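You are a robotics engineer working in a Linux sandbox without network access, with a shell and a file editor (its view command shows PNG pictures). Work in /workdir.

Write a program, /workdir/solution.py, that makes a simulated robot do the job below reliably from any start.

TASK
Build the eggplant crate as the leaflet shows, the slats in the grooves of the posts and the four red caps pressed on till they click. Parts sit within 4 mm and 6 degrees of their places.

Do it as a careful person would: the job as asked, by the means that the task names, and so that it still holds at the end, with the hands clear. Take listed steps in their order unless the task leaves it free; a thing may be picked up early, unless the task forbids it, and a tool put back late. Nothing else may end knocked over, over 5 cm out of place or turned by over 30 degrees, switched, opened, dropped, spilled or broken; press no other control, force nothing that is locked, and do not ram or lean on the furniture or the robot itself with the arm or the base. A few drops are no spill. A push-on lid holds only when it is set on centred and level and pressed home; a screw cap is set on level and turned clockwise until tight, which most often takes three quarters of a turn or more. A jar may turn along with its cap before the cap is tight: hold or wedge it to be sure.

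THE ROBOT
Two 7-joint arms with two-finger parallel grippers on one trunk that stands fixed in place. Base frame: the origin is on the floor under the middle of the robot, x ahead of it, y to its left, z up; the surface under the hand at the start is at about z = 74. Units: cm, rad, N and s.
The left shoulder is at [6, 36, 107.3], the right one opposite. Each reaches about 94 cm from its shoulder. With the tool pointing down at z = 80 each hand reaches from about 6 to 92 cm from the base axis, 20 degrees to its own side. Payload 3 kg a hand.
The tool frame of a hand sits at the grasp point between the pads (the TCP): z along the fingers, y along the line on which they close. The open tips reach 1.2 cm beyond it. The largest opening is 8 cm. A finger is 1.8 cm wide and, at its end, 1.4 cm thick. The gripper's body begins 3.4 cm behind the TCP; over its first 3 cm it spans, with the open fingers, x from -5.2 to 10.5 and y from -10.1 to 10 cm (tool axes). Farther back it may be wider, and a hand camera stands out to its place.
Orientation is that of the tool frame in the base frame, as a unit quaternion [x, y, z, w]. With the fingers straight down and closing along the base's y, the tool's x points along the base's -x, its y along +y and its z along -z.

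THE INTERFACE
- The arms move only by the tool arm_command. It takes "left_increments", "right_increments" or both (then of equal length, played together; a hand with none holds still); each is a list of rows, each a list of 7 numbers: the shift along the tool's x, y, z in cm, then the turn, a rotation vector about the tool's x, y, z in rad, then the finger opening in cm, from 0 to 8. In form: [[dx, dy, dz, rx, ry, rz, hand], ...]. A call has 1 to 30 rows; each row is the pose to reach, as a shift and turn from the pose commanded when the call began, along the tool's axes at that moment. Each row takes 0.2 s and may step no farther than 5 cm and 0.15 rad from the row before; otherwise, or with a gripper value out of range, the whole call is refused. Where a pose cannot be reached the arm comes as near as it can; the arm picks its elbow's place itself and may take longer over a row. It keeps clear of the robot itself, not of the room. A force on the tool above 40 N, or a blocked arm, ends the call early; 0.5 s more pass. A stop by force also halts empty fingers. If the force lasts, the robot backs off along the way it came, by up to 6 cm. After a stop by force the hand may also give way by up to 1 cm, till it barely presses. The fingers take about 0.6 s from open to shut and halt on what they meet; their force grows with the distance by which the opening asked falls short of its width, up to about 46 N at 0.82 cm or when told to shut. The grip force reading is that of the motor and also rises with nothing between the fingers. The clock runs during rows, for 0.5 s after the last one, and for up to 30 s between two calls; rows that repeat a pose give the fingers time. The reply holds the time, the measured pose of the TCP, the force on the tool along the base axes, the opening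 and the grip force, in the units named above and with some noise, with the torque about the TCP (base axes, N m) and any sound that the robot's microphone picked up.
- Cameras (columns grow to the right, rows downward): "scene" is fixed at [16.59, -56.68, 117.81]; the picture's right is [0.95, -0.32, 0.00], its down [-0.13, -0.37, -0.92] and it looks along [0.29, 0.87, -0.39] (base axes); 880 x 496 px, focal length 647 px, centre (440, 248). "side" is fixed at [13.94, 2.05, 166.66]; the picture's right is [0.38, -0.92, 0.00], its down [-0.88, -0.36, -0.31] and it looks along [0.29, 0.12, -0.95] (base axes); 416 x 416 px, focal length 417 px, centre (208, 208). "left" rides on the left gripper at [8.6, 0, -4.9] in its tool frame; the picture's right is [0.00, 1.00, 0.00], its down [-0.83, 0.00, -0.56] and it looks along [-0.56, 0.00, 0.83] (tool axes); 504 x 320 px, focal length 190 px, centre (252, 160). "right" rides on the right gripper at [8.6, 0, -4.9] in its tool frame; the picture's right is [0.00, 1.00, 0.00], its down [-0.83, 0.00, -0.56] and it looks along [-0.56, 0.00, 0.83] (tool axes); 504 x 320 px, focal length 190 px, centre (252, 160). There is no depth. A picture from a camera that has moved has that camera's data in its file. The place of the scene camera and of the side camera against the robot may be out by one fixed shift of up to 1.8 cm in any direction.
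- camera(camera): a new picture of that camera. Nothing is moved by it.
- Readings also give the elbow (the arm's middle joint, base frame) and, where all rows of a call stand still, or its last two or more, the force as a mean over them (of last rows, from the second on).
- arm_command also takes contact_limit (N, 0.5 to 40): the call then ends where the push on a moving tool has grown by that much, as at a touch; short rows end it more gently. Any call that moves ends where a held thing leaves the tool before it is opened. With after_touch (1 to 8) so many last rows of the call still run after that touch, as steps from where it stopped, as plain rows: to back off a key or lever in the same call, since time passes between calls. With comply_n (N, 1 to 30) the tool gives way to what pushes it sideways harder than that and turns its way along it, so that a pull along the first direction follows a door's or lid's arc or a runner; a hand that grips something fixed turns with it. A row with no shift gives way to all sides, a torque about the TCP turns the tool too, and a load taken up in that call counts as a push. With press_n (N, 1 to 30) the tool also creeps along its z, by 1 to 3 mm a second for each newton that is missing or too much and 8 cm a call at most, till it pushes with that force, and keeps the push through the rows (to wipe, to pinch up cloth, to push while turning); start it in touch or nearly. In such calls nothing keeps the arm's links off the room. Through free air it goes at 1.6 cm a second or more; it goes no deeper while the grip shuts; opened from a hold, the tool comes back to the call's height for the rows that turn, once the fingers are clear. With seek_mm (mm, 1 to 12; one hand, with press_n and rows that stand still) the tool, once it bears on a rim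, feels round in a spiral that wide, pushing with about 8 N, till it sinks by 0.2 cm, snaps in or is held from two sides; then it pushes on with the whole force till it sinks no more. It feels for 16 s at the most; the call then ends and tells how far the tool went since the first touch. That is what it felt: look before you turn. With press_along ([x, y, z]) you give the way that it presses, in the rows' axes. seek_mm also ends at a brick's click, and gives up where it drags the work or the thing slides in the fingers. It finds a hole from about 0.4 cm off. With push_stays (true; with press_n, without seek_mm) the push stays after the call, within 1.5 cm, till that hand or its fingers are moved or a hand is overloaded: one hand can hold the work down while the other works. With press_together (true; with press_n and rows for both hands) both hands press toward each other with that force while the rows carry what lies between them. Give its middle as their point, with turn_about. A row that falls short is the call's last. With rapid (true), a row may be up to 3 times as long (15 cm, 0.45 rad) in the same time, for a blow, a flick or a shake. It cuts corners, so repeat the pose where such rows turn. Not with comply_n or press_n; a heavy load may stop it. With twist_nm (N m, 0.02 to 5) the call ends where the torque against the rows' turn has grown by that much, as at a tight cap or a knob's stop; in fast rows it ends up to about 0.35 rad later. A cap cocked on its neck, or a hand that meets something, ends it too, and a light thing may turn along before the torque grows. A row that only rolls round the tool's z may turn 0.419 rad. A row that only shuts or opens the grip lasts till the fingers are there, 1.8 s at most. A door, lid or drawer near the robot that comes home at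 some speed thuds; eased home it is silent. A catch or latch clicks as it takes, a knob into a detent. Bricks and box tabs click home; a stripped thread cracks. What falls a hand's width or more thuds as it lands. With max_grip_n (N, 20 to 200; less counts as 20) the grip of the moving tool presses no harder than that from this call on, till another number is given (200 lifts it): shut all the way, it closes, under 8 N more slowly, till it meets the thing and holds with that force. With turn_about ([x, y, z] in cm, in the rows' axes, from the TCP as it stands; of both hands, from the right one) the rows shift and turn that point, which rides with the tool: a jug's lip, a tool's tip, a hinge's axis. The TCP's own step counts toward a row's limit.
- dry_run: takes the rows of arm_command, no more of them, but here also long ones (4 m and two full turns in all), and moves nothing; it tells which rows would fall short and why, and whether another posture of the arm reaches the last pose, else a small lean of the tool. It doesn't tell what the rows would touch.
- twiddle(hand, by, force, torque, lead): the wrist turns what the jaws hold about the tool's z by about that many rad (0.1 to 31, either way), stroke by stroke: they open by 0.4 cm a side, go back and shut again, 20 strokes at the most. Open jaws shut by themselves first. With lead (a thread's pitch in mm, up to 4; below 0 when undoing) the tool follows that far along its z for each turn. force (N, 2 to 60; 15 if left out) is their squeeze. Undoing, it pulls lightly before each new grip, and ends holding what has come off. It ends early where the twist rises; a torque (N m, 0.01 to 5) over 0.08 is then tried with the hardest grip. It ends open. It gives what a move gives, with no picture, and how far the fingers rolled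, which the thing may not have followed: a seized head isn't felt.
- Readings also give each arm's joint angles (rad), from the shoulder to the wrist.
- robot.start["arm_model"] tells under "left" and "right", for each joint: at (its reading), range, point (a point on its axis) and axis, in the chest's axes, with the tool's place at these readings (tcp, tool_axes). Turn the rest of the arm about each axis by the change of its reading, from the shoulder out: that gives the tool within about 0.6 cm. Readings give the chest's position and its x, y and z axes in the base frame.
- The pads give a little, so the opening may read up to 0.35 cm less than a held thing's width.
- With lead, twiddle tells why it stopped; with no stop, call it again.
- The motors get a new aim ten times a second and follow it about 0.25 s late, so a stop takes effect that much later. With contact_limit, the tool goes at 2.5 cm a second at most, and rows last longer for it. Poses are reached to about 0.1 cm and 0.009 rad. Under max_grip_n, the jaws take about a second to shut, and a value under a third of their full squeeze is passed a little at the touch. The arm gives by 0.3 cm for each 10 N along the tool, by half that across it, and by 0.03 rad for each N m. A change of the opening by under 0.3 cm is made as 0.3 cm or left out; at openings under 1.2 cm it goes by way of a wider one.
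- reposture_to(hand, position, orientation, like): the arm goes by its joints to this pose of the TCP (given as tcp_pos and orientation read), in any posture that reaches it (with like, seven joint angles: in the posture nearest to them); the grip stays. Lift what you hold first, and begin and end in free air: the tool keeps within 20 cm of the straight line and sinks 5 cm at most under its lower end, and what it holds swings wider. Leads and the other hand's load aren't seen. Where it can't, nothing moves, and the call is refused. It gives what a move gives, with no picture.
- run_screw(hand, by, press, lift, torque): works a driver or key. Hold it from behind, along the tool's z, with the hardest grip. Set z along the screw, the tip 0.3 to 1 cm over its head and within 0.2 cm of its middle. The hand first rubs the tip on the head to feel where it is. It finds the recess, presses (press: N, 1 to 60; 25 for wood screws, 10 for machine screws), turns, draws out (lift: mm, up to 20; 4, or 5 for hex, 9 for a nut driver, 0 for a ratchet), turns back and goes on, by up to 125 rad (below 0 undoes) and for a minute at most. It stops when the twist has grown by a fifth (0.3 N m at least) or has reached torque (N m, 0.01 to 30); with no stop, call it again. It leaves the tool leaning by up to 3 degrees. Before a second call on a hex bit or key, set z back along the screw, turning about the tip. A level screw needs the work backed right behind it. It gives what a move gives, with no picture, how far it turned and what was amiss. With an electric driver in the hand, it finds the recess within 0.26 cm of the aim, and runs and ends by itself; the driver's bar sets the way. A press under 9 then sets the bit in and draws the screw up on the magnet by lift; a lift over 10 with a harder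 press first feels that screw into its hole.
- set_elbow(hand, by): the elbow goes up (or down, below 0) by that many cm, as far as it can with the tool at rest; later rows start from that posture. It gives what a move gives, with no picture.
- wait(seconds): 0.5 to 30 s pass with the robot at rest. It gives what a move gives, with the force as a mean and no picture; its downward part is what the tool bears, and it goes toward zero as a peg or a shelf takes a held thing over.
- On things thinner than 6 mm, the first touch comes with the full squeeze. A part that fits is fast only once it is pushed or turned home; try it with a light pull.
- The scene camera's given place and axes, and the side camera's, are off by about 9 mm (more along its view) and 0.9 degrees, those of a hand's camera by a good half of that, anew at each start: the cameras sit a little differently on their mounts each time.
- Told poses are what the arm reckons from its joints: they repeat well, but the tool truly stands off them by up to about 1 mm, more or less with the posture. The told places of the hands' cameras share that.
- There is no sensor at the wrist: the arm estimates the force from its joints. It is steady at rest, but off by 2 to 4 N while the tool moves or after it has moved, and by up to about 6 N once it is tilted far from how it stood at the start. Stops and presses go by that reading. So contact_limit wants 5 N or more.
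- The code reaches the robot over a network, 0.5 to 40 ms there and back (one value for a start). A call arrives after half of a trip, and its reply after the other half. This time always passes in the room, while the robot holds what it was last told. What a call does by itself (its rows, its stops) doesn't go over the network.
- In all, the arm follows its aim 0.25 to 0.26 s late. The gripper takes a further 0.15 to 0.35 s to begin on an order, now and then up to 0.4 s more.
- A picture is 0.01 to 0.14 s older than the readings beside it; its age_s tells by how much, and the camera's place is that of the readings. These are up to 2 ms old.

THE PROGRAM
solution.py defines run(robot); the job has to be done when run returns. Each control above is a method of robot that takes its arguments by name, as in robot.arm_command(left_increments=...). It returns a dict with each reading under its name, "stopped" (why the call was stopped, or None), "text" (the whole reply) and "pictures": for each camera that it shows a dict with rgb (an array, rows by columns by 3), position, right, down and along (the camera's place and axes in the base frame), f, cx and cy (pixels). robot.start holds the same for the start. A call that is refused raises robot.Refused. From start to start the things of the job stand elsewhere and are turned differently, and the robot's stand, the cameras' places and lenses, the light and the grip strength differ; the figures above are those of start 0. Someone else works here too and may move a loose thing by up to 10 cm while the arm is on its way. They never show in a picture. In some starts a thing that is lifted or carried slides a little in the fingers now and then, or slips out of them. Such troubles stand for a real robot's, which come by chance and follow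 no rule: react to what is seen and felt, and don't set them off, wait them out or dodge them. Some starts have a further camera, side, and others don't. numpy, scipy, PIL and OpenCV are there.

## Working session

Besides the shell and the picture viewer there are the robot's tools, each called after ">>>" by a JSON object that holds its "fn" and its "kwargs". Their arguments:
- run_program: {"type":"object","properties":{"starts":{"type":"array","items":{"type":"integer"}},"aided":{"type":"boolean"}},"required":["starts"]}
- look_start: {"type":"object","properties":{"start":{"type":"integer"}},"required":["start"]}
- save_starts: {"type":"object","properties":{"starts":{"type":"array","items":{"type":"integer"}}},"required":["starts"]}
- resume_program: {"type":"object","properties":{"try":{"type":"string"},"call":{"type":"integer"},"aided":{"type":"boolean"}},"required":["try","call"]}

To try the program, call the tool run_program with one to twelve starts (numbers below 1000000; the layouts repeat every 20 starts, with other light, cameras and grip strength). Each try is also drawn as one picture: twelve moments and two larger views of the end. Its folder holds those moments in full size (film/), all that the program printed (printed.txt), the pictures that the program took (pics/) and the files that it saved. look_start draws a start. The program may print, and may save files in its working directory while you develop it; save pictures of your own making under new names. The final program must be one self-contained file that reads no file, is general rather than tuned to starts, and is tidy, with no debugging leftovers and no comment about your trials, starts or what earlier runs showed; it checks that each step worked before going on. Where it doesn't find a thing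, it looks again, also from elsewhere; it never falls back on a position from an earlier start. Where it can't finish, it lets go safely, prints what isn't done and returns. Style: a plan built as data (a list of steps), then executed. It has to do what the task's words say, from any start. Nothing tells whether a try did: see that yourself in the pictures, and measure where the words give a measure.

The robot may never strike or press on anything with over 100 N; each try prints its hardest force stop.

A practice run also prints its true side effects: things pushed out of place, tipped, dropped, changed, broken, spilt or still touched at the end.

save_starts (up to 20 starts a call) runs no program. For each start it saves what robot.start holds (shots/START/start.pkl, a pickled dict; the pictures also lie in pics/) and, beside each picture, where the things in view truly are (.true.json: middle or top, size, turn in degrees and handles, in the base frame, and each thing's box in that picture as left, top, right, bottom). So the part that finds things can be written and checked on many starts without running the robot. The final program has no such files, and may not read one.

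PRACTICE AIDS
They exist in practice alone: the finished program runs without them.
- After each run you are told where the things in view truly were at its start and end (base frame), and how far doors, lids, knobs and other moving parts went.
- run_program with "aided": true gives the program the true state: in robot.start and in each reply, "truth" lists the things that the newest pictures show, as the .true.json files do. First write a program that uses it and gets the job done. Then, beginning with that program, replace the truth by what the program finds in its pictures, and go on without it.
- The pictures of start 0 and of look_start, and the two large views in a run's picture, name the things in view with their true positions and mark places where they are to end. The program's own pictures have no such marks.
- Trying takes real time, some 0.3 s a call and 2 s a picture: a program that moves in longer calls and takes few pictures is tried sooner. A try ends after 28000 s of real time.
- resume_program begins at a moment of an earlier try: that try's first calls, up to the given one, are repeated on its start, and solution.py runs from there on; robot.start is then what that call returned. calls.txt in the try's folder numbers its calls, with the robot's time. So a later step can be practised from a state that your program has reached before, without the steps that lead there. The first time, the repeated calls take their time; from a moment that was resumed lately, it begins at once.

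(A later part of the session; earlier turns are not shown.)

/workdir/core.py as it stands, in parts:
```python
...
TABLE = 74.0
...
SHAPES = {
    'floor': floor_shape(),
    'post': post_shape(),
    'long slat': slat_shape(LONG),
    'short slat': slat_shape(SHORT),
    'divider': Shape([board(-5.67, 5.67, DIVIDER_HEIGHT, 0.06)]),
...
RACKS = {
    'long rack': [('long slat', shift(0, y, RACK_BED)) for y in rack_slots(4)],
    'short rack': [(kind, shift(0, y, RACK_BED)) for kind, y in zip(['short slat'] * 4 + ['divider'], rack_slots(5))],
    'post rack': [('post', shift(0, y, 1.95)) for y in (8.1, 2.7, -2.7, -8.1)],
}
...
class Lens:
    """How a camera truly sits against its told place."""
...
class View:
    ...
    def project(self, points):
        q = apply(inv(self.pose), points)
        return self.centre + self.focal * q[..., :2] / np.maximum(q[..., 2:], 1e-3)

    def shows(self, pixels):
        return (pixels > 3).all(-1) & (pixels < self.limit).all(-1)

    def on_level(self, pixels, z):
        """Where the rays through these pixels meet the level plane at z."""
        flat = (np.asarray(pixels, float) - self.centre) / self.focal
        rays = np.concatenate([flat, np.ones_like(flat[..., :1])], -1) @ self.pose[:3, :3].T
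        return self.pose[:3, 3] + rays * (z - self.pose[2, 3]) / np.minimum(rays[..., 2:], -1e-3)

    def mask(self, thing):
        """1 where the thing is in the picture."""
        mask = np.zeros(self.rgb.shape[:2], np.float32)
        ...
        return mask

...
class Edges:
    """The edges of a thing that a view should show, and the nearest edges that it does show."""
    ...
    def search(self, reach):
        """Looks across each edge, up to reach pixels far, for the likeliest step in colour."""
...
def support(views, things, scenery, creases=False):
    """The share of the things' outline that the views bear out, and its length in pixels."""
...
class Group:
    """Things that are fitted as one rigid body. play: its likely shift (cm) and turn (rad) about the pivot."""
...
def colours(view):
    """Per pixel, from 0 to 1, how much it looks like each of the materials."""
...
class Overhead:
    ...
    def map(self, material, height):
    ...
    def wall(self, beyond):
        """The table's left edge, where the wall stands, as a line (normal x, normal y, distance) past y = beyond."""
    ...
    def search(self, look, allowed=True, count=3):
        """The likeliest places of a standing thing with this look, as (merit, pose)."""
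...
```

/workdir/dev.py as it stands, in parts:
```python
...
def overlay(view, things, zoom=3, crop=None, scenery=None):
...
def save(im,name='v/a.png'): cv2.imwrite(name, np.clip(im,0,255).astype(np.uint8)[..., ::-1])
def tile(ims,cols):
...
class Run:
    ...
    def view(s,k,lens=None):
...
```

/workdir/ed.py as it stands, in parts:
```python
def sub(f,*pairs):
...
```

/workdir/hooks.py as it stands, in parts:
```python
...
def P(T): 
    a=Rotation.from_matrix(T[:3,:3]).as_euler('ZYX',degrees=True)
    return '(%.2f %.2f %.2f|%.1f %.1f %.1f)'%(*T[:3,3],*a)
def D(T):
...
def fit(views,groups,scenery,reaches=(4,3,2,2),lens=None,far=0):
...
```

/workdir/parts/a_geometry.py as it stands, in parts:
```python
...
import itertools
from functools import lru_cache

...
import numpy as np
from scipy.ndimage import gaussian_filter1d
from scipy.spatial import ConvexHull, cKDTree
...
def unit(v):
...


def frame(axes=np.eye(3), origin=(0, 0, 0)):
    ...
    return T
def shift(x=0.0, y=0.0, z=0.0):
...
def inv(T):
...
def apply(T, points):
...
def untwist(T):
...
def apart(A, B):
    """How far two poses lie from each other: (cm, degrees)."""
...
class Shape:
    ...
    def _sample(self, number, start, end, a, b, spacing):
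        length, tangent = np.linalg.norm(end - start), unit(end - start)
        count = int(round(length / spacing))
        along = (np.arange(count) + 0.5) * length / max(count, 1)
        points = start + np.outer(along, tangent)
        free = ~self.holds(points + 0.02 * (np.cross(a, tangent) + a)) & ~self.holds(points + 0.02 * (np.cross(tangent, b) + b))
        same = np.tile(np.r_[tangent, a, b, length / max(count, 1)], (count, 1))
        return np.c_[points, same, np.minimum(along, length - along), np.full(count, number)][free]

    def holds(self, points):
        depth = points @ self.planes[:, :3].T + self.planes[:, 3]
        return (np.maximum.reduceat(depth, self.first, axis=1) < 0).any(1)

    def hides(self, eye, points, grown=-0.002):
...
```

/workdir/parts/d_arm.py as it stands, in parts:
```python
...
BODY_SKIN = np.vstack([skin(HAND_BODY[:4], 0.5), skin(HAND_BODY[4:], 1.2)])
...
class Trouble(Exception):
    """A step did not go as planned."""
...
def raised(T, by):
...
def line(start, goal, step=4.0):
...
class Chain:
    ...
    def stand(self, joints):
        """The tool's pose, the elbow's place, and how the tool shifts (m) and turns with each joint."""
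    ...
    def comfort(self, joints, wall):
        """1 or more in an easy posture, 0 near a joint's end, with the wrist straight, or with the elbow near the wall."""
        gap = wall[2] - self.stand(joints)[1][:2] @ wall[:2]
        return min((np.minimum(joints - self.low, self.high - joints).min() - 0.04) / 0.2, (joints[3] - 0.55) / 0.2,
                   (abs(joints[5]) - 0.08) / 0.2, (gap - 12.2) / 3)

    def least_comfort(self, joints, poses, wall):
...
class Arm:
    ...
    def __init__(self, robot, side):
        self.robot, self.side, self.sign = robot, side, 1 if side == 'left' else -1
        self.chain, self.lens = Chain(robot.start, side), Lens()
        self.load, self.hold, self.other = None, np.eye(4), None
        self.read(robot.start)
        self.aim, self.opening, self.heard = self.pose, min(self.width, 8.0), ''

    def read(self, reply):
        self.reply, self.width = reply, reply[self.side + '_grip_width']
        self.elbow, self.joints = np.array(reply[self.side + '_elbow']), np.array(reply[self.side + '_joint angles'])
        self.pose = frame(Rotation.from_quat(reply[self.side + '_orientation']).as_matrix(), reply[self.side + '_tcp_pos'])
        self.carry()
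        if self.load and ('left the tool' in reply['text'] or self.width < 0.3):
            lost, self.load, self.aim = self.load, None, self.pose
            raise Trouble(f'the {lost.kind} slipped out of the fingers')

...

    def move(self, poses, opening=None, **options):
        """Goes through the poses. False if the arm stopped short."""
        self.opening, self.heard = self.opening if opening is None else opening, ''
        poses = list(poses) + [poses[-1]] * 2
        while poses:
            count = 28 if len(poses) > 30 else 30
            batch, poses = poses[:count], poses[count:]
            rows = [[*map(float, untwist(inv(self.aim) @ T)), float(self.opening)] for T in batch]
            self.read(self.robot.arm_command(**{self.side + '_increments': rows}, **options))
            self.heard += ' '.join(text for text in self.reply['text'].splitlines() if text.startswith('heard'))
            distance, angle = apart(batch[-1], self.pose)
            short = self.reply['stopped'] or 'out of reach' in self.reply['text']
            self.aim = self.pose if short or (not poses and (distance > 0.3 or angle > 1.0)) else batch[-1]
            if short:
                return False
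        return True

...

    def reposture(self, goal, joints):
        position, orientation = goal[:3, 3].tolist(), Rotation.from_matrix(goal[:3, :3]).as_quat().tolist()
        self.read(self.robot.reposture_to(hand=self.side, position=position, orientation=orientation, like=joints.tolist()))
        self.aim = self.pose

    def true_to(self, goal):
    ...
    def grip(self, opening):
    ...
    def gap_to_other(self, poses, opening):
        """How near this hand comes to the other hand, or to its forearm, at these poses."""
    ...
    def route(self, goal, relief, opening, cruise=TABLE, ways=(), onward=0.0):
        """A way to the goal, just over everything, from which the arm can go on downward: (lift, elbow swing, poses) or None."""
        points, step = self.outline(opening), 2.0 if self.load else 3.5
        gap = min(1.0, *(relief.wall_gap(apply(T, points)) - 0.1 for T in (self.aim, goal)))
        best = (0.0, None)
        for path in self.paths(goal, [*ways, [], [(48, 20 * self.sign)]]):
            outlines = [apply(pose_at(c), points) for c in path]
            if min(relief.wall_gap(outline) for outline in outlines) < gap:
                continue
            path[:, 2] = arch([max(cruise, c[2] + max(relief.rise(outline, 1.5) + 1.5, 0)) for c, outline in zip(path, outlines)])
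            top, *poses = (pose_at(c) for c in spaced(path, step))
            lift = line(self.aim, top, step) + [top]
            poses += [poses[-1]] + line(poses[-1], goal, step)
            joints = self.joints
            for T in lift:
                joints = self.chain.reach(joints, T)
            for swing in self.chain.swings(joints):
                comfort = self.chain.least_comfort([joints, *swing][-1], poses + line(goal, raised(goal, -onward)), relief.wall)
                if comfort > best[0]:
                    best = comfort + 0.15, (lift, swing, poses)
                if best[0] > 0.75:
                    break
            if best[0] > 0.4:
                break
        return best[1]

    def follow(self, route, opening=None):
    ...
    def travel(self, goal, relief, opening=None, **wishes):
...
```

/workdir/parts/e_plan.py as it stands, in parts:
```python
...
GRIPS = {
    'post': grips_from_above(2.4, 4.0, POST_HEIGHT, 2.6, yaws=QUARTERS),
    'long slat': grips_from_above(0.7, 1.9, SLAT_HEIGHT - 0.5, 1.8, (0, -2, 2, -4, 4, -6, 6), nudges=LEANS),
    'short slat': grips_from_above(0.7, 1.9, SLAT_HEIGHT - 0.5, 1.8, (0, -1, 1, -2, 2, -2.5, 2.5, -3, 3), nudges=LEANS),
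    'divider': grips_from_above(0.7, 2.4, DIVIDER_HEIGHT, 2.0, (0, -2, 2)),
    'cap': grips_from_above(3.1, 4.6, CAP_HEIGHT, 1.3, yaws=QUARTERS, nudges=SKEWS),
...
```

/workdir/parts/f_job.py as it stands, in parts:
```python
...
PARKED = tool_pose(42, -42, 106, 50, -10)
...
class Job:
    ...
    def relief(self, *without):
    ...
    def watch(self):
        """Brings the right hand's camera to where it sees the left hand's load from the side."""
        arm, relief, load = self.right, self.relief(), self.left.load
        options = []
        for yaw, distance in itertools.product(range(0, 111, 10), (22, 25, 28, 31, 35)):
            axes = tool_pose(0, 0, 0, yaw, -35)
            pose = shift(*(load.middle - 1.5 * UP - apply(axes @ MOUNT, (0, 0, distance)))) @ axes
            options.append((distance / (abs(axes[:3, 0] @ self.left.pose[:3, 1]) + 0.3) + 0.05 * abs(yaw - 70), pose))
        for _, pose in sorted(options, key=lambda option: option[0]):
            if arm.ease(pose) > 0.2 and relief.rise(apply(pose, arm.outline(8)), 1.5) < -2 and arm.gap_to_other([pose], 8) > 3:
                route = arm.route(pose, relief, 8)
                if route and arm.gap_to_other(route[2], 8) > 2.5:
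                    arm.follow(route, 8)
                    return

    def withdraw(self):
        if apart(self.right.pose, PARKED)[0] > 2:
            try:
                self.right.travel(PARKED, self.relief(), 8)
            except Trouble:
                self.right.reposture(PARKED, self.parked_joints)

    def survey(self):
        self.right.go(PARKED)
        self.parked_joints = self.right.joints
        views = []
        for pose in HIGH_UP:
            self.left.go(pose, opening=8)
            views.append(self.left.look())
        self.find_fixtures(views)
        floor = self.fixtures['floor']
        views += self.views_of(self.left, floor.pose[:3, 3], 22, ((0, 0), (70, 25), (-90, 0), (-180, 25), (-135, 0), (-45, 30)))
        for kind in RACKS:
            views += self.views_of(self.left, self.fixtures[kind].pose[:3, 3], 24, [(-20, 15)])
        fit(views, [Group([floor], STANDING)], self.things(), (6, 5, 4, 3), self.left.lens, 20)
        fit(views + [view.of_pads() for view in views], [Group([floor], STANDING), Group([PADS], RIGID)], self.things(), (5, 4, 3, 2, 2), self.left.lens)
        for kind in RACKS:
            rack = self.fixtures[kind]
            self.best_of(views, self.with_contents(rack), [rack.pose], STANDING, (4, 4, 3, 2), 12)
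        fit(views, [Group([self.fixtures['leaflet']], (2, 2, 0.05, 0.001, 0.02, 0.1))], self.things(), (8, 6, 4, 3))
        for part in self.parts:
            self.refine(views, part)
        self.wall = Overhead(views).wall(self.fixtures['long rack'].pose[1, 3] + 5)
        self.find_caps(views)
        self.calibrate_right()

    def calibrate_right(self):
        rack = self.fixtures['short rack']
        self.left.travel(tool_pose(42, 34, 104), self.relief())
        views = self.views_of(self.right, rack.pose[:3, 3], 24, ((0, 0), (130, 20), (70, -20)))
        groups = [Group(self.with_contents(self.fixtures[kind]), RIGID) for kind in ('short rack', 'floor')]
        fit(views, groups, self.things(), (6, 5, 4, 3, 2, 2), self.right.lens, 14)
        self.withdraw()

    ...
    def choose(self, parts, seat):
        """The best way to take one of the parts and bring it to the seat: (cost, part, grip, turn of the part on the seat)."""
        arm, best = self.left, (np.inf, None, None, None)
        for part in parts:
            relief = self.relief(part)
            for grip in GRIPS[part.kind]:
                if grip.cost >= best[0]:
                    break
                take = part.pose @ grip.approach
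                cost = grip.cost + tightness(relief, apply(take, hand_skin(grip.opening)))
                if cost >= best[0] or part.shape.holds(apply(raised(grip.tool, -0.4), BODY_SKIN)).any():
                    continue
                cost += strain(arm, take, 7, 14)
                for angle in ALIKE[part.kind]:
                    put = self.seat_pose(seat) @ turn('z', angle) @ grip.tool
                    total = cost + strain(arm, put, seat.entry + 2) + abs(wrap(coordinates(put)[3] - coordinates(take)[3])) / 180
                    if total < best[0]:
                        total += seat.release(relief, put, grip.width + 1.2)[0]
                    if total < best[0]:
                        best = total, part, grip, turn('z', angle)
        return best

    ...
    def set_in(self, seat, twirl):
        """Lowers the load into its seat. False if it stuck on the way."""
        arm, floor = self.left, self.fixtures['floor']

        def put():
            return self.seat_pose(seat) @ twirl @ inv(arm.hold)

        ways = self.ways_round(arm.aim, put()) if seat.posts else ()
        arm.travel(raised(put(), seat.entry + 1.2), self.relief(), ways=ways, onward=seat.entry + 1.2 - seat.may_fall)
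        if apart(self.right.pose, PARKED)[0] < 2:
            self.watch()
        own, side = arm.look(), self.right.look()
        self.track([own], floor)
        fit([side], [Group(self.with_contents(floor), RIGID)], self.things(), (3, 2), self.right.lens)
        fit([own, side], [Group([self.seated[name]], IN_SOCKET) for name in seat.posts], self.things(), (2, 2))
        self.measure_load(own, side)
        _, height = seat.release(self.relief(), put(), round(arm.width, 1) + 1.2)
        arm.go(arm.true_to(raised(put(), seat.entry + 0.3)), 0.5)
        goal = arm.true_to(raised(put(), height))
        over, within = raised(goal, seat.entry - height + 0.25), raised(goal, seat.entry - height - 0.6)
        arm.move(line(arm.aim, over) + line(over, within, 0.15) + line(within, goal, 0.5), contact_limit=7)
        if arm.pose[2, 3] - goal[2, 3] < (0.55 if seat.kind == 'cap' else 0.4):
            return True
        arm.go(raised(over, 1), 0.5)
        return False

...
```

```bash
cd /workdir; git init -q 2>/dev/null; mv parts/f_job.py parts/g_job.py; mv parts/e_plan.py parts/f_plan.py; mv parts/d_arm.py parts/e_arm.py; python - <<'E'
from ed import sub
sub('parts/e_arm.py',
("""        \"\"\"1 or more in an easy posture, 0 near a joint's end, with the wrist straight, or with the elbow near the wall.\"\"\"
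        gap = wall[2] - self.stand(joints)[1][:2] @ wall[:2]
        return min((np.minimum(joints - self.low, self.high - joints).min() - 0.04) / 0.2, (joints[3] - 0.55) / 0.2,
                   (abs(joints[5]) - 0.08) / 0.2, (gap - 12.2) / 3)
""","""        \"\"\"1 or more in an easy posture, 0 near a joint's end, with the wrist straight, or with the elbow near the wall or the trunk.\"\"\"
        elbow = self.stand(joints)[1]
        return min((np.minimum(joints - self.low, self.high - joints).min() - 0.04) / 0.2, (joints[3] - 0.55) / 0.2,
                   (abs(joints[5]) - 0.08) / 0.2, (wall[2] - elbow[:2] @ wall[:2] - 12.2) / 3, (abs(elbow[1]) + max(elbow[0], 0) - 18) / 5)
"""),
("""        self.aim, self.opening, self.heard = self.pose, min(self.width, 8.0), ''
""","""        self.aim, self.opening, self.heard, self.trail = self.pose, min(self.width, 8.0), '', []
"""),
("""            rows = [[*map(float, untwist(inv(self.aim) @ T)), float(self.opening)] for T in batch]
            self.read(self.robot.arm_command(**{self.side + '_increments': rows}, **options))
""","""            self.read(self.robot.arm_command(**self.rows(batch), **options))
            self.trail += [self.aim] + batch[:np.argmin([sum(apart(T, self.pose)) for T in batch])]
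"""),
("""    def move(self, poses, opening=None, **options):
""","""    def rows(self, poses):
        return {self.side + '_increments': [[*map(float, untwist(inv(self.aim) @ T)), float(self.opening)] for T in poses]}

    def allows(self, poses):
        \"\"\"Whether the robot itself sees nothing against these poses.\"\"\"
        return 'every row is in reach' in self.robot.dry_run(**self.rows(poses[::-1 - len(poses) // 30][::-1]))['text']

    def move(self, poses, opening=None, **options):
"""),
("""    def reposture(self, goal, joints):
        position, orientation = goal[:3, 3].tolist(), Rotation.from_matrix(goal[:3, :3]).as_quat().tolist()
        self.read(self.robot.reposture_to(hand=self.side, position=position, orientation=orientation, like=joints.tolist()))
        self.aim = self.pose
""","""    def retrace(self):
        \"\"\"Goes back, with open fingers, to where its trail began.\"\"\"
        stops = [self.aim] + self.trail[::-1]
        poses = [T for a, b in zip(stops, stops[1:]) if sum(apart(a, b)) > 0.01 for T in line(a, b, 4.5)]
        arrived = not poses or self.move(poses, 8)
        self.trail = [] if arrived else stops[:np.argmin([sum(apart(T, self.pose)) for T in stops]):-1]
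        if not arrived:
            raise Trouble(f'the {self.side} hand stopped on its way back')

    def reposture(self, goal, joints):
        position, orientation = goal[:3, 3].tolist(), Rotation.from_matrix(goal[:3, :3]).as_quat().tolist()
        try:
            self.read(self.robot.reposture_to(hand=self.side, position=position, orientation=orientation, like=joints.tolist()))
        except self.robot.Refused:
            raise Trouble(f'the {self.side} elbow cannot swing round') from None
        self.aim = self.pose
"""),
("""                if comfort > best[0]:
""","""                if comfort > best[0] and (swing or self.allows(lift + poses)):
"""))
sub('parts/g_job.py',
("""arm.gap_to_other([pose], 8) > 3:
                route = arm.route(pose, relief, 8)
                if route and arm.gap_to_other(route[2], 8) > 2.5:
                    arm.follow(route, 8)
                    return
""","""arm.gap_to_other([raised(pose, k) for k in (0, 5, 10)], 8) > 3:
                route = arm.route(pose, relief, 8)
                if route and arm.gap_to_other([raised(T, k) for T in route[2] for k in (0, 5)], 8) > 2.5:
                    with suppress(Trouble):
                        arm.follow(route, 8)
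                    return
"""),
("""    def withdraw(self):
        if apart(self.right.pose, PARKED)[0] > 2:
            try:
                self.right.travel(PARKED, self.relief(), 8)
            except Trouble:
                self.right.reposture(PARKED, self.parked_joints)

""",""),
("""        self.parked_joints = self.right.joints
""","""        self.right.trail = []
"""),
("self.withdraw()","self.right.retrace()"),
("if apart(self.right.pose, PARKED)[0] < 2:","if not self.right.trail:"))
sub('parts/a_geometry.py',("from functools import","from contextlib import suppress\nfrom functools import"))
E
cat > parts/d_search.py <<'E'


# ------------------------------------------------------------------ finding loose parts

class Edgels:
    """The edges in a view that border on a material and that the scenery doesn't account for."""

    def __init__(self, view, scenery, material):
        self.view = view
        dx, dy = (cv2.Sobel(view.soft, cv2.CV_32F, k, 1 - k).astype(np.int16) for k in (1, 0))
        hands = sum(view.mask(hand) for hand in view.hands)
        wanted = cv2.dilate(colours(view)[material], np.ones((5, 5))) > 0.6 + cv2.dilate(hands, np.ones((9, 9)))
        y, x = np.nonzero(wanted & (cv2.Canny(dx, dy, 20, 36, L2gradient=True) > 0))
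        slopes = np.stack([dx[y, x], dy[y, x]], axis=2).astype(float)
        pixels, normals = np.c_[x, y].astype(float), unit(slopes[np.arange(len(x)), np.linalg.norm(slopes, axis=2).argmax(1)])
        loose = view.shows(pixels)
        for thing in scenery:
            edges = Edges(view, thing, scenery)
            if len(edges.index):
                near = cKDTree(edges.pixels).query(pixels, 4)[1].clip(0, len(edges.index) - 1)
                way, across = pixels[:, None] - edges.pixels[near], edges.normals[near]
                same = (abs((way * across).sum(2)) < 1.5) & (abs((normals[:, None] * across).sum(2)) > 0.85)
                loose &= ~(same & (np.linalg.norm(way, axis=2) < 2 + edges.length[near])).any(1)
        self.pixels, normals = pixels[loose], normals[loose]
        self.planes = unit(np.c_[normals, -(normals * (self.pixels - view.centre)).sum(1) / view.focal]) @ view.pose[:3, :3].T
        numbers = np.full(wanted.shape, -1)
        numbers[y[loose], x[loose]] = np.arange(loose.sum())
        gap, nearest = distance_transform_edt(numbers < 0, return_indices=True)
        self.closeness, self.nearest = np.exp(-0.5 * gap ** 2), numbers[tuple(nearest)]

    def meet(self, points):
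        """How near each point is seen to an edge, from 0 to 1, and the normal of the plane through that edge and the eye."""
        x, y = np.moveaxis(self.view.project(points).clip(0, self.view.limit).round().astype(int), -1, 0)
        return self.closeness[y, x], self.planes[self.nearest[y, x]]


def edge_cloud(views, scenery, material):
    """Points on unknown edges that several views agree on, and the way that the edge runs at each."""
    seen = [edgels for edgels in (Edgels(view, scenery, material) for view in views) if len(edgels.pixels)]
    heights, cloud = TABLE + np.arange(0, 15, 0.1)[:, None], [np.zeros((0, 6))]
    for edgels in seen:
        points = edgels.view.on_level(edgels.pixels[::1 + len(edgels.pixels) // 1500, None], heights)
        votes = sum(other.meet(points)[0] for other in seen)
        likely = votes > 3.2
        scatter = sum(w[:, None, None] * n[:, None] * n[..., None] for w, n in (other.meet(points[likely]) for other in seen))
        spread, axes = np.linalg.eigh(scatter)
        votes[likely] -= 12 * spread[:, 0] + 2 * (spread[:, 1] < 0.15)
        tangents = np.zeros_like(points)
        tangents[likely] = axes[..., 0]
        best = np.arange(len(points)), votes.argmax(1)
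        cloud.append(np.c_[points[best], tangents[best]][votes[best] > 3.2])
    cloud = np.vstack(cloud)
    cloud = cloud[(cloud[:, 2] > TABLE + 0.25) & (depth_in(scenery, cloud[:, :3]) < -0.2)]
    return cloud[np.unique(np.round(cloud[:, :3] / 0.25), axis=0, return_index=True)[1]]


def depth_in(things, points):
    """How deep each point lies in the things or in the table; below 0 outside them."""
    return np.max([TABLE - points[:, 2], *(thing.shape.depth(apply(inv(thing.pose), points)) for thing in things)], axis=0)


@lru_cache(maxsize=None)
def edge_field(kind):
    """Over a grid round the shape: its corner, and the nearest edge's tangent, scaled by how near that is."""
    shape = SHAPES[kind]
    corner = shape.corners.min(0) - 0.6
    grid = np.moveaxis(np.mgrid[tuple(slice(a, b, 0.1) for a, b in zip(corner, shape.corners.max(0) + 0.7))], 0, -1)
    nearest = cKDTree(shape.points).query(grid)[1]
    tangents = shape.tangents[nearest]
    way = grid - shape.points[nearest]
    gap = np.linalg.norm(way - tangents * (way * tangents).sum(-1, keepdims=True).clip(-0.15, 0.15), axis=-1, keepdims=True)
    return corner, tangents * np.exp(-0.5 * (gap / 0.18) ** 2)


def poses_along(cloud, kind, scenery, count=10):
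    """The poses of a part that lay its edges through the most points of the cloud."""
    shape, (corner, field) = SHAPES[kind], edge_field(kind)
    lengths = np.bincount(shape.edge, shape.step)[shape.edge]
    anchors = np.flatnonzero(lengths > 0.6 * lengths.max())[::2]
    rolls = Rotation.from_euler('z', np.arange(0, 360, 15)[:, None], degrees=True).as_matrix()
    turns = (axes_along(shape.tangents[anchors])[:, None] @ rolls).reshape(-1, 3, 3)
    origins = shape.points[anchors].repeat(len(rolls), 0)
    unused, found = np.ones(len(cloud), bool), []
    for _ in range(min(len(cloud), 12)):
        way = cloud[None, :, :3] - cloud[:, None, :3]
        in_line = (np.linalg.norm(np.cross(way, cloud[:, None, 3:]), axis=2) < 0.2 + 0.04 * np.linalg.norm(way, axis=2)) & unused
        in_line &= (abs(cloud[:, 3:] @ cloud[:, 3:].T) > 0.97) & (np.linalg.norm(way, axis=2) < shape.radius)
        run = in_line[in_line.sum(1).argmax()]
        if run.sum() < 4:
            break
        unused &= ~run
        middle = cloud[run, :3].mean(0)
        near = cloud[np.linalg.norm(cloud[:, :3] - middle, axis=1) < 2 * shape.radius]
        near = near[::1 + len(near) // 250]
        axes = axes_along(np.linalg.svd(cloud[run, :3] - middle)[2][:1])[0]
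        for sense in (axes, axes * (1, -1, -1)):
            back = turns @ sense.T
            cells = np.round(((near[:, :3] - middle) @ back.transpose(0, 2, 1) + origins[:, None] - corner) / 0.1).astype(int)
            tangents = field[tuple(np.moveaxis(cells.clip(0, np.subtract(field.shape[:3], 1)), -1, 0))]
            merit = (((near[:, 3:] @ back.transpose(0, 2, 1)) * tangents).sum(2) ** 2).sum(1)
            found += [(merit[k], shift(*middle) @ inv(frame(back[k], origins[k]))) for k in np.argsort(-merit)[:15]]
    poses = []
    for _, pose in sorted(found, key=lambda result: -result[0]):
        corners = apply(pose, shape.corners)
        new = all(cKDTree(apply(other, shape.corners)).query(corners)[0].max() > 0.6 for other in poses)
        if new and len(poses) < count and depth_in(scenery, apply(pose, shape.points[::4])).max() < 0.5:
            poses.append(pose)
    return poses


def axes_along(directions):
    """For each direction, axes whose z runs that way."""
    x = unit(np.cross(directions, np.eye(3)[abs(directions).argmin(1)]))
    return np.stack([x, np.cross(directions, x), directions], axis=2)
E
python - <<'E'
from ed import sub
sub('parts/a_geometry.py',
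("import gaussian_filter1d","import distance_transform_edt, gaussian_filter1d"),
("""        free = ~self.holds(points + 0.02 * (np.cross(a, tangent) + a)) & ~self.holds(points + 0.02 * (np.cross(tangent, b) + b))
""","""        free = np.maximum(*(self.depth(points + 0.02 * way) for way in (np.cross(a, tangent) + a, np.cross(tangent, b) + b))) <= 0
"""),
("""    def holds(self, points):
        depth = points @ self.planes[:, :3].T + self.planes[:, 3]
        return (np.maximum.reduceat(depth, self.first, axis=1) < 0).any(1)
""","""    def depth(self, points):
        \"\"\"How deep each point lies in the shape; below 0 outside it.\"\"\"
        return -np.maximum.reduceat(points @ self.planes[:, :3].T + self.planes[:, 3], self.first, axis=1).min(1)
"""))
sub('parts/g_job.py',("part.shape.holds(apply(raised(grip.tool, -0.4), BODY_SKIN)).any()","part.shape.depth(apply(grip.tool, BODY_SKIN)).max() > -0.4"))
E
python build.py hooks.py; cat > t30.py <<'E'
from dev import *
name=sys.argv[1] if (sys:=__import__('sys')).argv[1:] else '014_start5'
r=Run(name);k0=[k+1 for k,t in enumerate(r.tape) if 'left the tool' in t[2].get('text','')][0]
ks=[k for k in r.calls if k>k0][:6];lens=Lens();lens.error=r.snaps[ks[0]]['lens'];views=[r.view(k,lens) for k in ks]
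things=views[-1].things
sup=[support(views,[t],things) for t in things]
print(ks,[(t.kind,round(s,2),int(n)) for t,(s,n) in zip(things,sup) if s<0.8])
miss=[t for t,(s,n) in zip(things,sup) if s<0.55 and t.kind in GRIPS and t.kind not in RACKS];rest=[t for t in things if t not in miss]
for part in miss:
    t=time.time();c=edge_cloud(views,rest,'wood');t1=time.time();ps=poses_along(c,part.kind,rest);print(part.kind,len(c),'%.1f %.1f'%(t1-t,time.time()-t1))
    res=[]
    for p in ps:
        part.pose=p;fit(views,[Group([part],(.5,.5,.5,.15,.15,.15),p@shift(*part.shape.middle))],rest,(4,3,2,2));res.append((support(views,[part],rest,True),part.pose))
    print([(round(s,2),int(n)) for (s,n),_ in res]);part.pose=max(res,key=lambda x:x[0][0])[1];rest.append(part);print(P(part.pose),part.middle.round(1))
print([(t['name'],t['centre'],t['tilt']) for t in views[-1].truth if t['name'].endswith(miss[0].kind)])
ims=[]
for v in views[2:]:
    u=v.project(miss[0].middle);im=overlay(v,miss,3,None,rest)
    for p in v.project(c[:,:3]): cv2.circle(im,tuple(((p+.5)*3).clip(-9,9999).astype(int).tolist()),1,(0,255,0),-1)
    x,y=np.clip(u-(75,60),0,None).astype(int)*3;ims.append(im[y:y+360,x:x+450])
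save(tile(ims,4),'v/%s.png'%name)
E
for s in 1 5 11 12; do python t30.py 014_start$s 2>&1 | tail -8; done
```

```text
[222, 224, 226, 228, 230, 233] [('floor', np.float64(0.77), 2398), ('short slat', np.float64(0.79), 768), ('short slat', np.float64(0.21), 1818), ('cap', np.float64(0.69), 100)]
short slat 1288 1.7 4.0
[(np.float64(0.76), 2016), (np.float64(0.88), 2044), (np.float64(0.73), 2038), (np.float64(0.63), 2006), (np.float64(0.5), 2284), (np.float64(0.59), 1974), (np.float64(0.62), 2047), (np.float64(0.47), 2054), (np.float64(0.67), 2007), (np.float64(0.81), 1938)]
(37.21 -10.48 79.35|172.6 -1.7 -172.3) [ 37.1 -10.8  77.2]
[('short slat', [51.3, 4.7, 78.0], 0), ('short slat', [50.8, 23.8, 78.0], 0), ('short slat', [46.3, -8.4, 77.0], 0), ('short slat', [37.2, -10.7, 77.2], 8)]
[238, 240, 242, 244, 246, 249] [('floor', np.float64(0.68), 3143), ('short slat', np.float64(0.37), 1827)]
short slat 3024 2.7 16.5
[(np.float64(0.82), 1934), (np.float64(0.65), 1899), (np.float64(0.84), 2081), (np.float64(0.81), 1935), (np.float64(0.63), 1891), (np.float64(0.57), 1693), (np.float64(0.67), 1976), (np.float64(0.82), 1934), (np.float64(0.52), 1882), (np.float64(0.57), 1719)]
(56.09 24.55 77.21|-57.2 -8.7 90.4) [54.2 23.4 77.2]
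[('short slat', [53.5, 10.4, 78.0], 0), ('short slat', [53.0, 29.5, 78.0], 0), ('short slat', [54.2, 23.4, 77.2], 95), ('short slat', [53.5, 10.4, 82.4], 0)]
[39, 41, 43, 45, 47, 50] [('leaflet', np.float64(0.72), 1062), ('post', np.float64(0.34), 787), ('post', np.float64(0.36), 1591)]
post 2494 2.2 11.5
[(np.float64(0.65), 2590), (np.float64(0.49), 2228), (np.float64(0.64), 2541), (np.float64(0.71), 2674), (np.float64(0.68), 2431), (np.float64(0.67), 2651), (np.float64(0.74), 2422), (np.float64(0.71), 2623), (np.float64(0.74), 2473), (np.float64(0.68), 2406)]
(54.66 38.61 76.74|-2.6 -0.3 87.6) [54.5 34.5 76.9]
post 2205 2.2 9.1
[(np.float64(0.74), 2520), (np.float64(0.72), 2524), (np.float64(0.63), 2968), (np.float64(0.79), 2815), (np.float64(0.71), 2684), (np.float64(0.66), 3025), (np.float64(0.53), 3367), (np.float64(0.56), 2592), (np.float64(0.79), 2818), (np.float64(0.92), 1705)]
(53.39 22.50 77.09|-4.6 -0.0 -68.8) [53.7 26.3 78.6]
[('corner post', [54.4, 33.1, 77.0], 92), ('corner post', [53.7, 26.3, 78.6], 68), ('corner post', [54.6, 16.2, 80.1], 0), ('corner post', [54.7, 10.8, 80.1], 0)]
Traceback (most recent call last):
  File "/workdir/t30.py", line 4, in <module>
    ks=[k for k in r.calls if k>k0][:6];lens=Lens();lens.error=r.snaps[ks[0]]['lens'];views=[r.view(k,lens) for k in ks]
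                                                                       ~~^^^
IndexError: list index out of range
```

```bash
cd /workdir; python - <<'E'
from dev import *
save(np.vstack([np.array(Image.open('v/014_start%d.png'%s))[:360,:1800] for s in (5,11)]))
E
```

```text
(no output)
```

View /workdir/v/a.png

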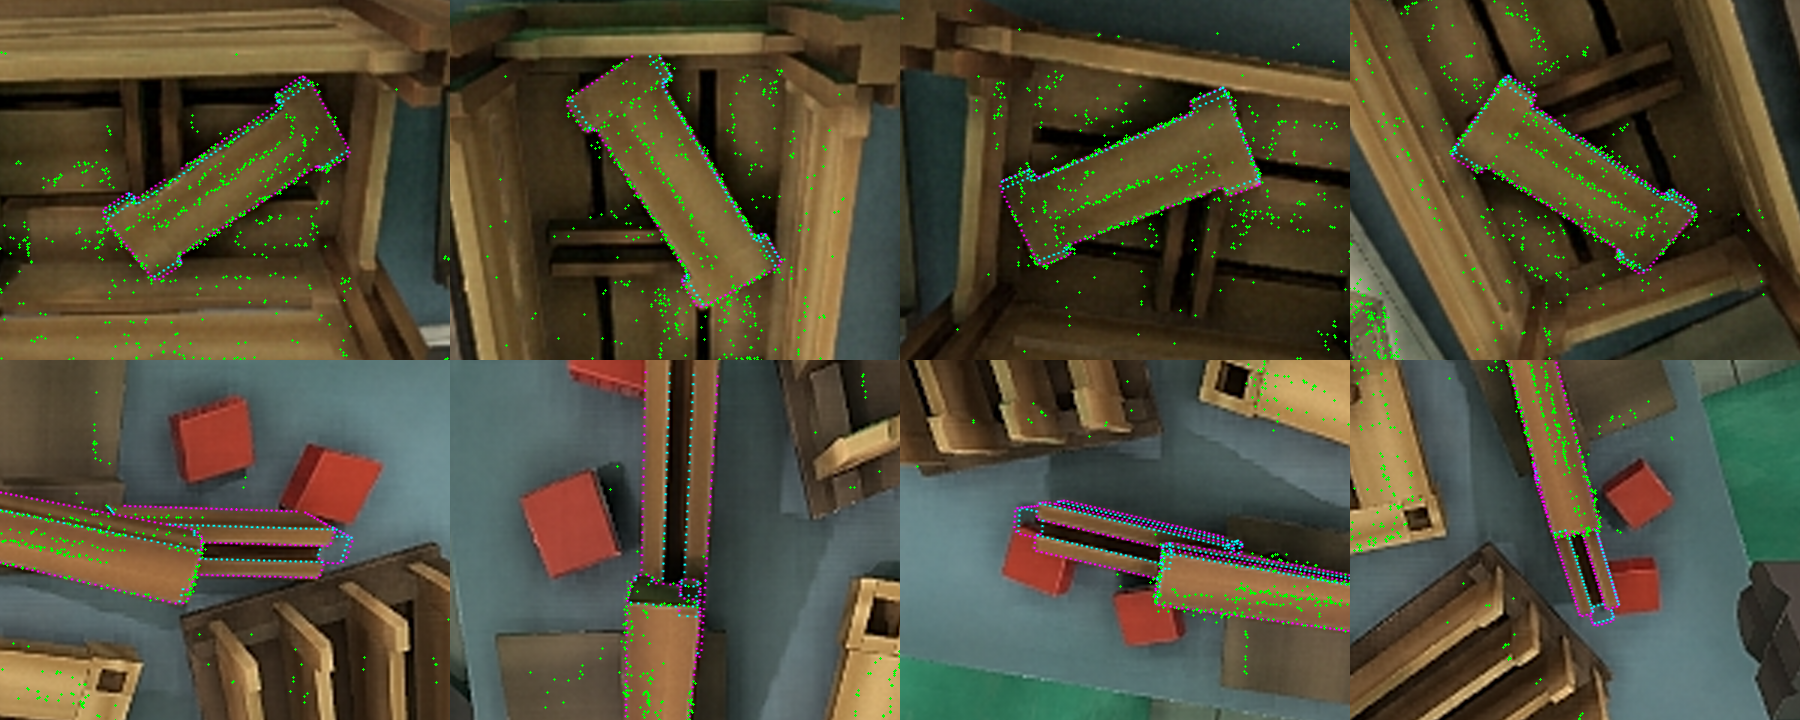

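```bash
cd /workdir; grep -h -B0 -A0 "best" runs/01[45]_start{2,3,4,14,16}/log.txt 2>/dev/null | head -0; python - <<'E'
import glob,re,numpy as np
rows={}
for f in glob.glob('runs/01[345]_*/log.txt'):
    L=open(f).read().splitlines()
    for i,l in enumerate(L):
        if l.startswith('==') and i>3 and 'best' in L[i-1] and 'best' in L[i-2] and 'fit' in L[i-3]:
            m=re.search(r'best (\D+) \(.*d \[(.*)\|(.*)\] ([\d.]+)',L[i-2])
            rows.setdefault(m[1],[]).append([*map(float,m[2].split()),*map(float,m[3].split()),float(m[4])])
for k,r in rows.items():
    r=np.array(r);print(k,len(r),'max',abs(r[:,:6]).max(0).round(2),'p95',np.percentile(abs(r[:,:6]),95,axis=0).round(2),'sup min',np.sort(r[:,6])[:4])
E
python - <<'E'
import sys;sys.path.insert(0,'/workdir')
from dev import *
r=Run('014_start10');ims=[]
for k in r.calls[-12:]:
    v=r.view(k);c=[t for t in v.truth if 'cap' in t['name'] and t['tilt']>90]
    if c:
        u=v.project(np.array(c[0]['centre']));x,y=np.clip(u-(45,45),0,None).astype(int);im=v.rgb[y:y+90,x:x+90]
        if im.shape[:2]==(90,90): ims.append(cv2.resize(im,None,fx=4,fy=4,interpolation=cv2.INTER_CUBIC))
print(len(ims));save(tile(ims[-4:],4))
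E
```

```text
post 75 max [0.14 0.17 0.16 0.8  0.7  0.9 ] p95 [0.1  0.11 0.1  0.5  0.3  0.8 ] sup min [0.72 0.74 0.75 0.81]
long slat 63 max [0.13 0.13 0.13 1.7  0.7  0.5 ] p95 [0.1  0.1  0.09 1.29 0.4  0.4 ] sup min [0.75 0.75 0.76 0.79]
short slat 52 max [0.14 0.19 0.11 2.   0.7  0.7 ] p95 [0.09 0.13 0.08 1.54 0.6  0.54] sup min [0.75 0.77 0.77 0.79]
divider 9 max [0.12 0.07 0.05 0.5  0.4  0.4 ] p95 [0.11 0.06 0.05 0.42 0.32 0.36] sup min [0.75 0.78 0.81 0.81]
cap 29 max [0.16 0.12 0.15 1.9  2.4  0.7 ] p95 [0.16 0.08 0.15 1.58 1.26 0.6 ] sup min [0.8  0.81 0.85 0.85]
9
```

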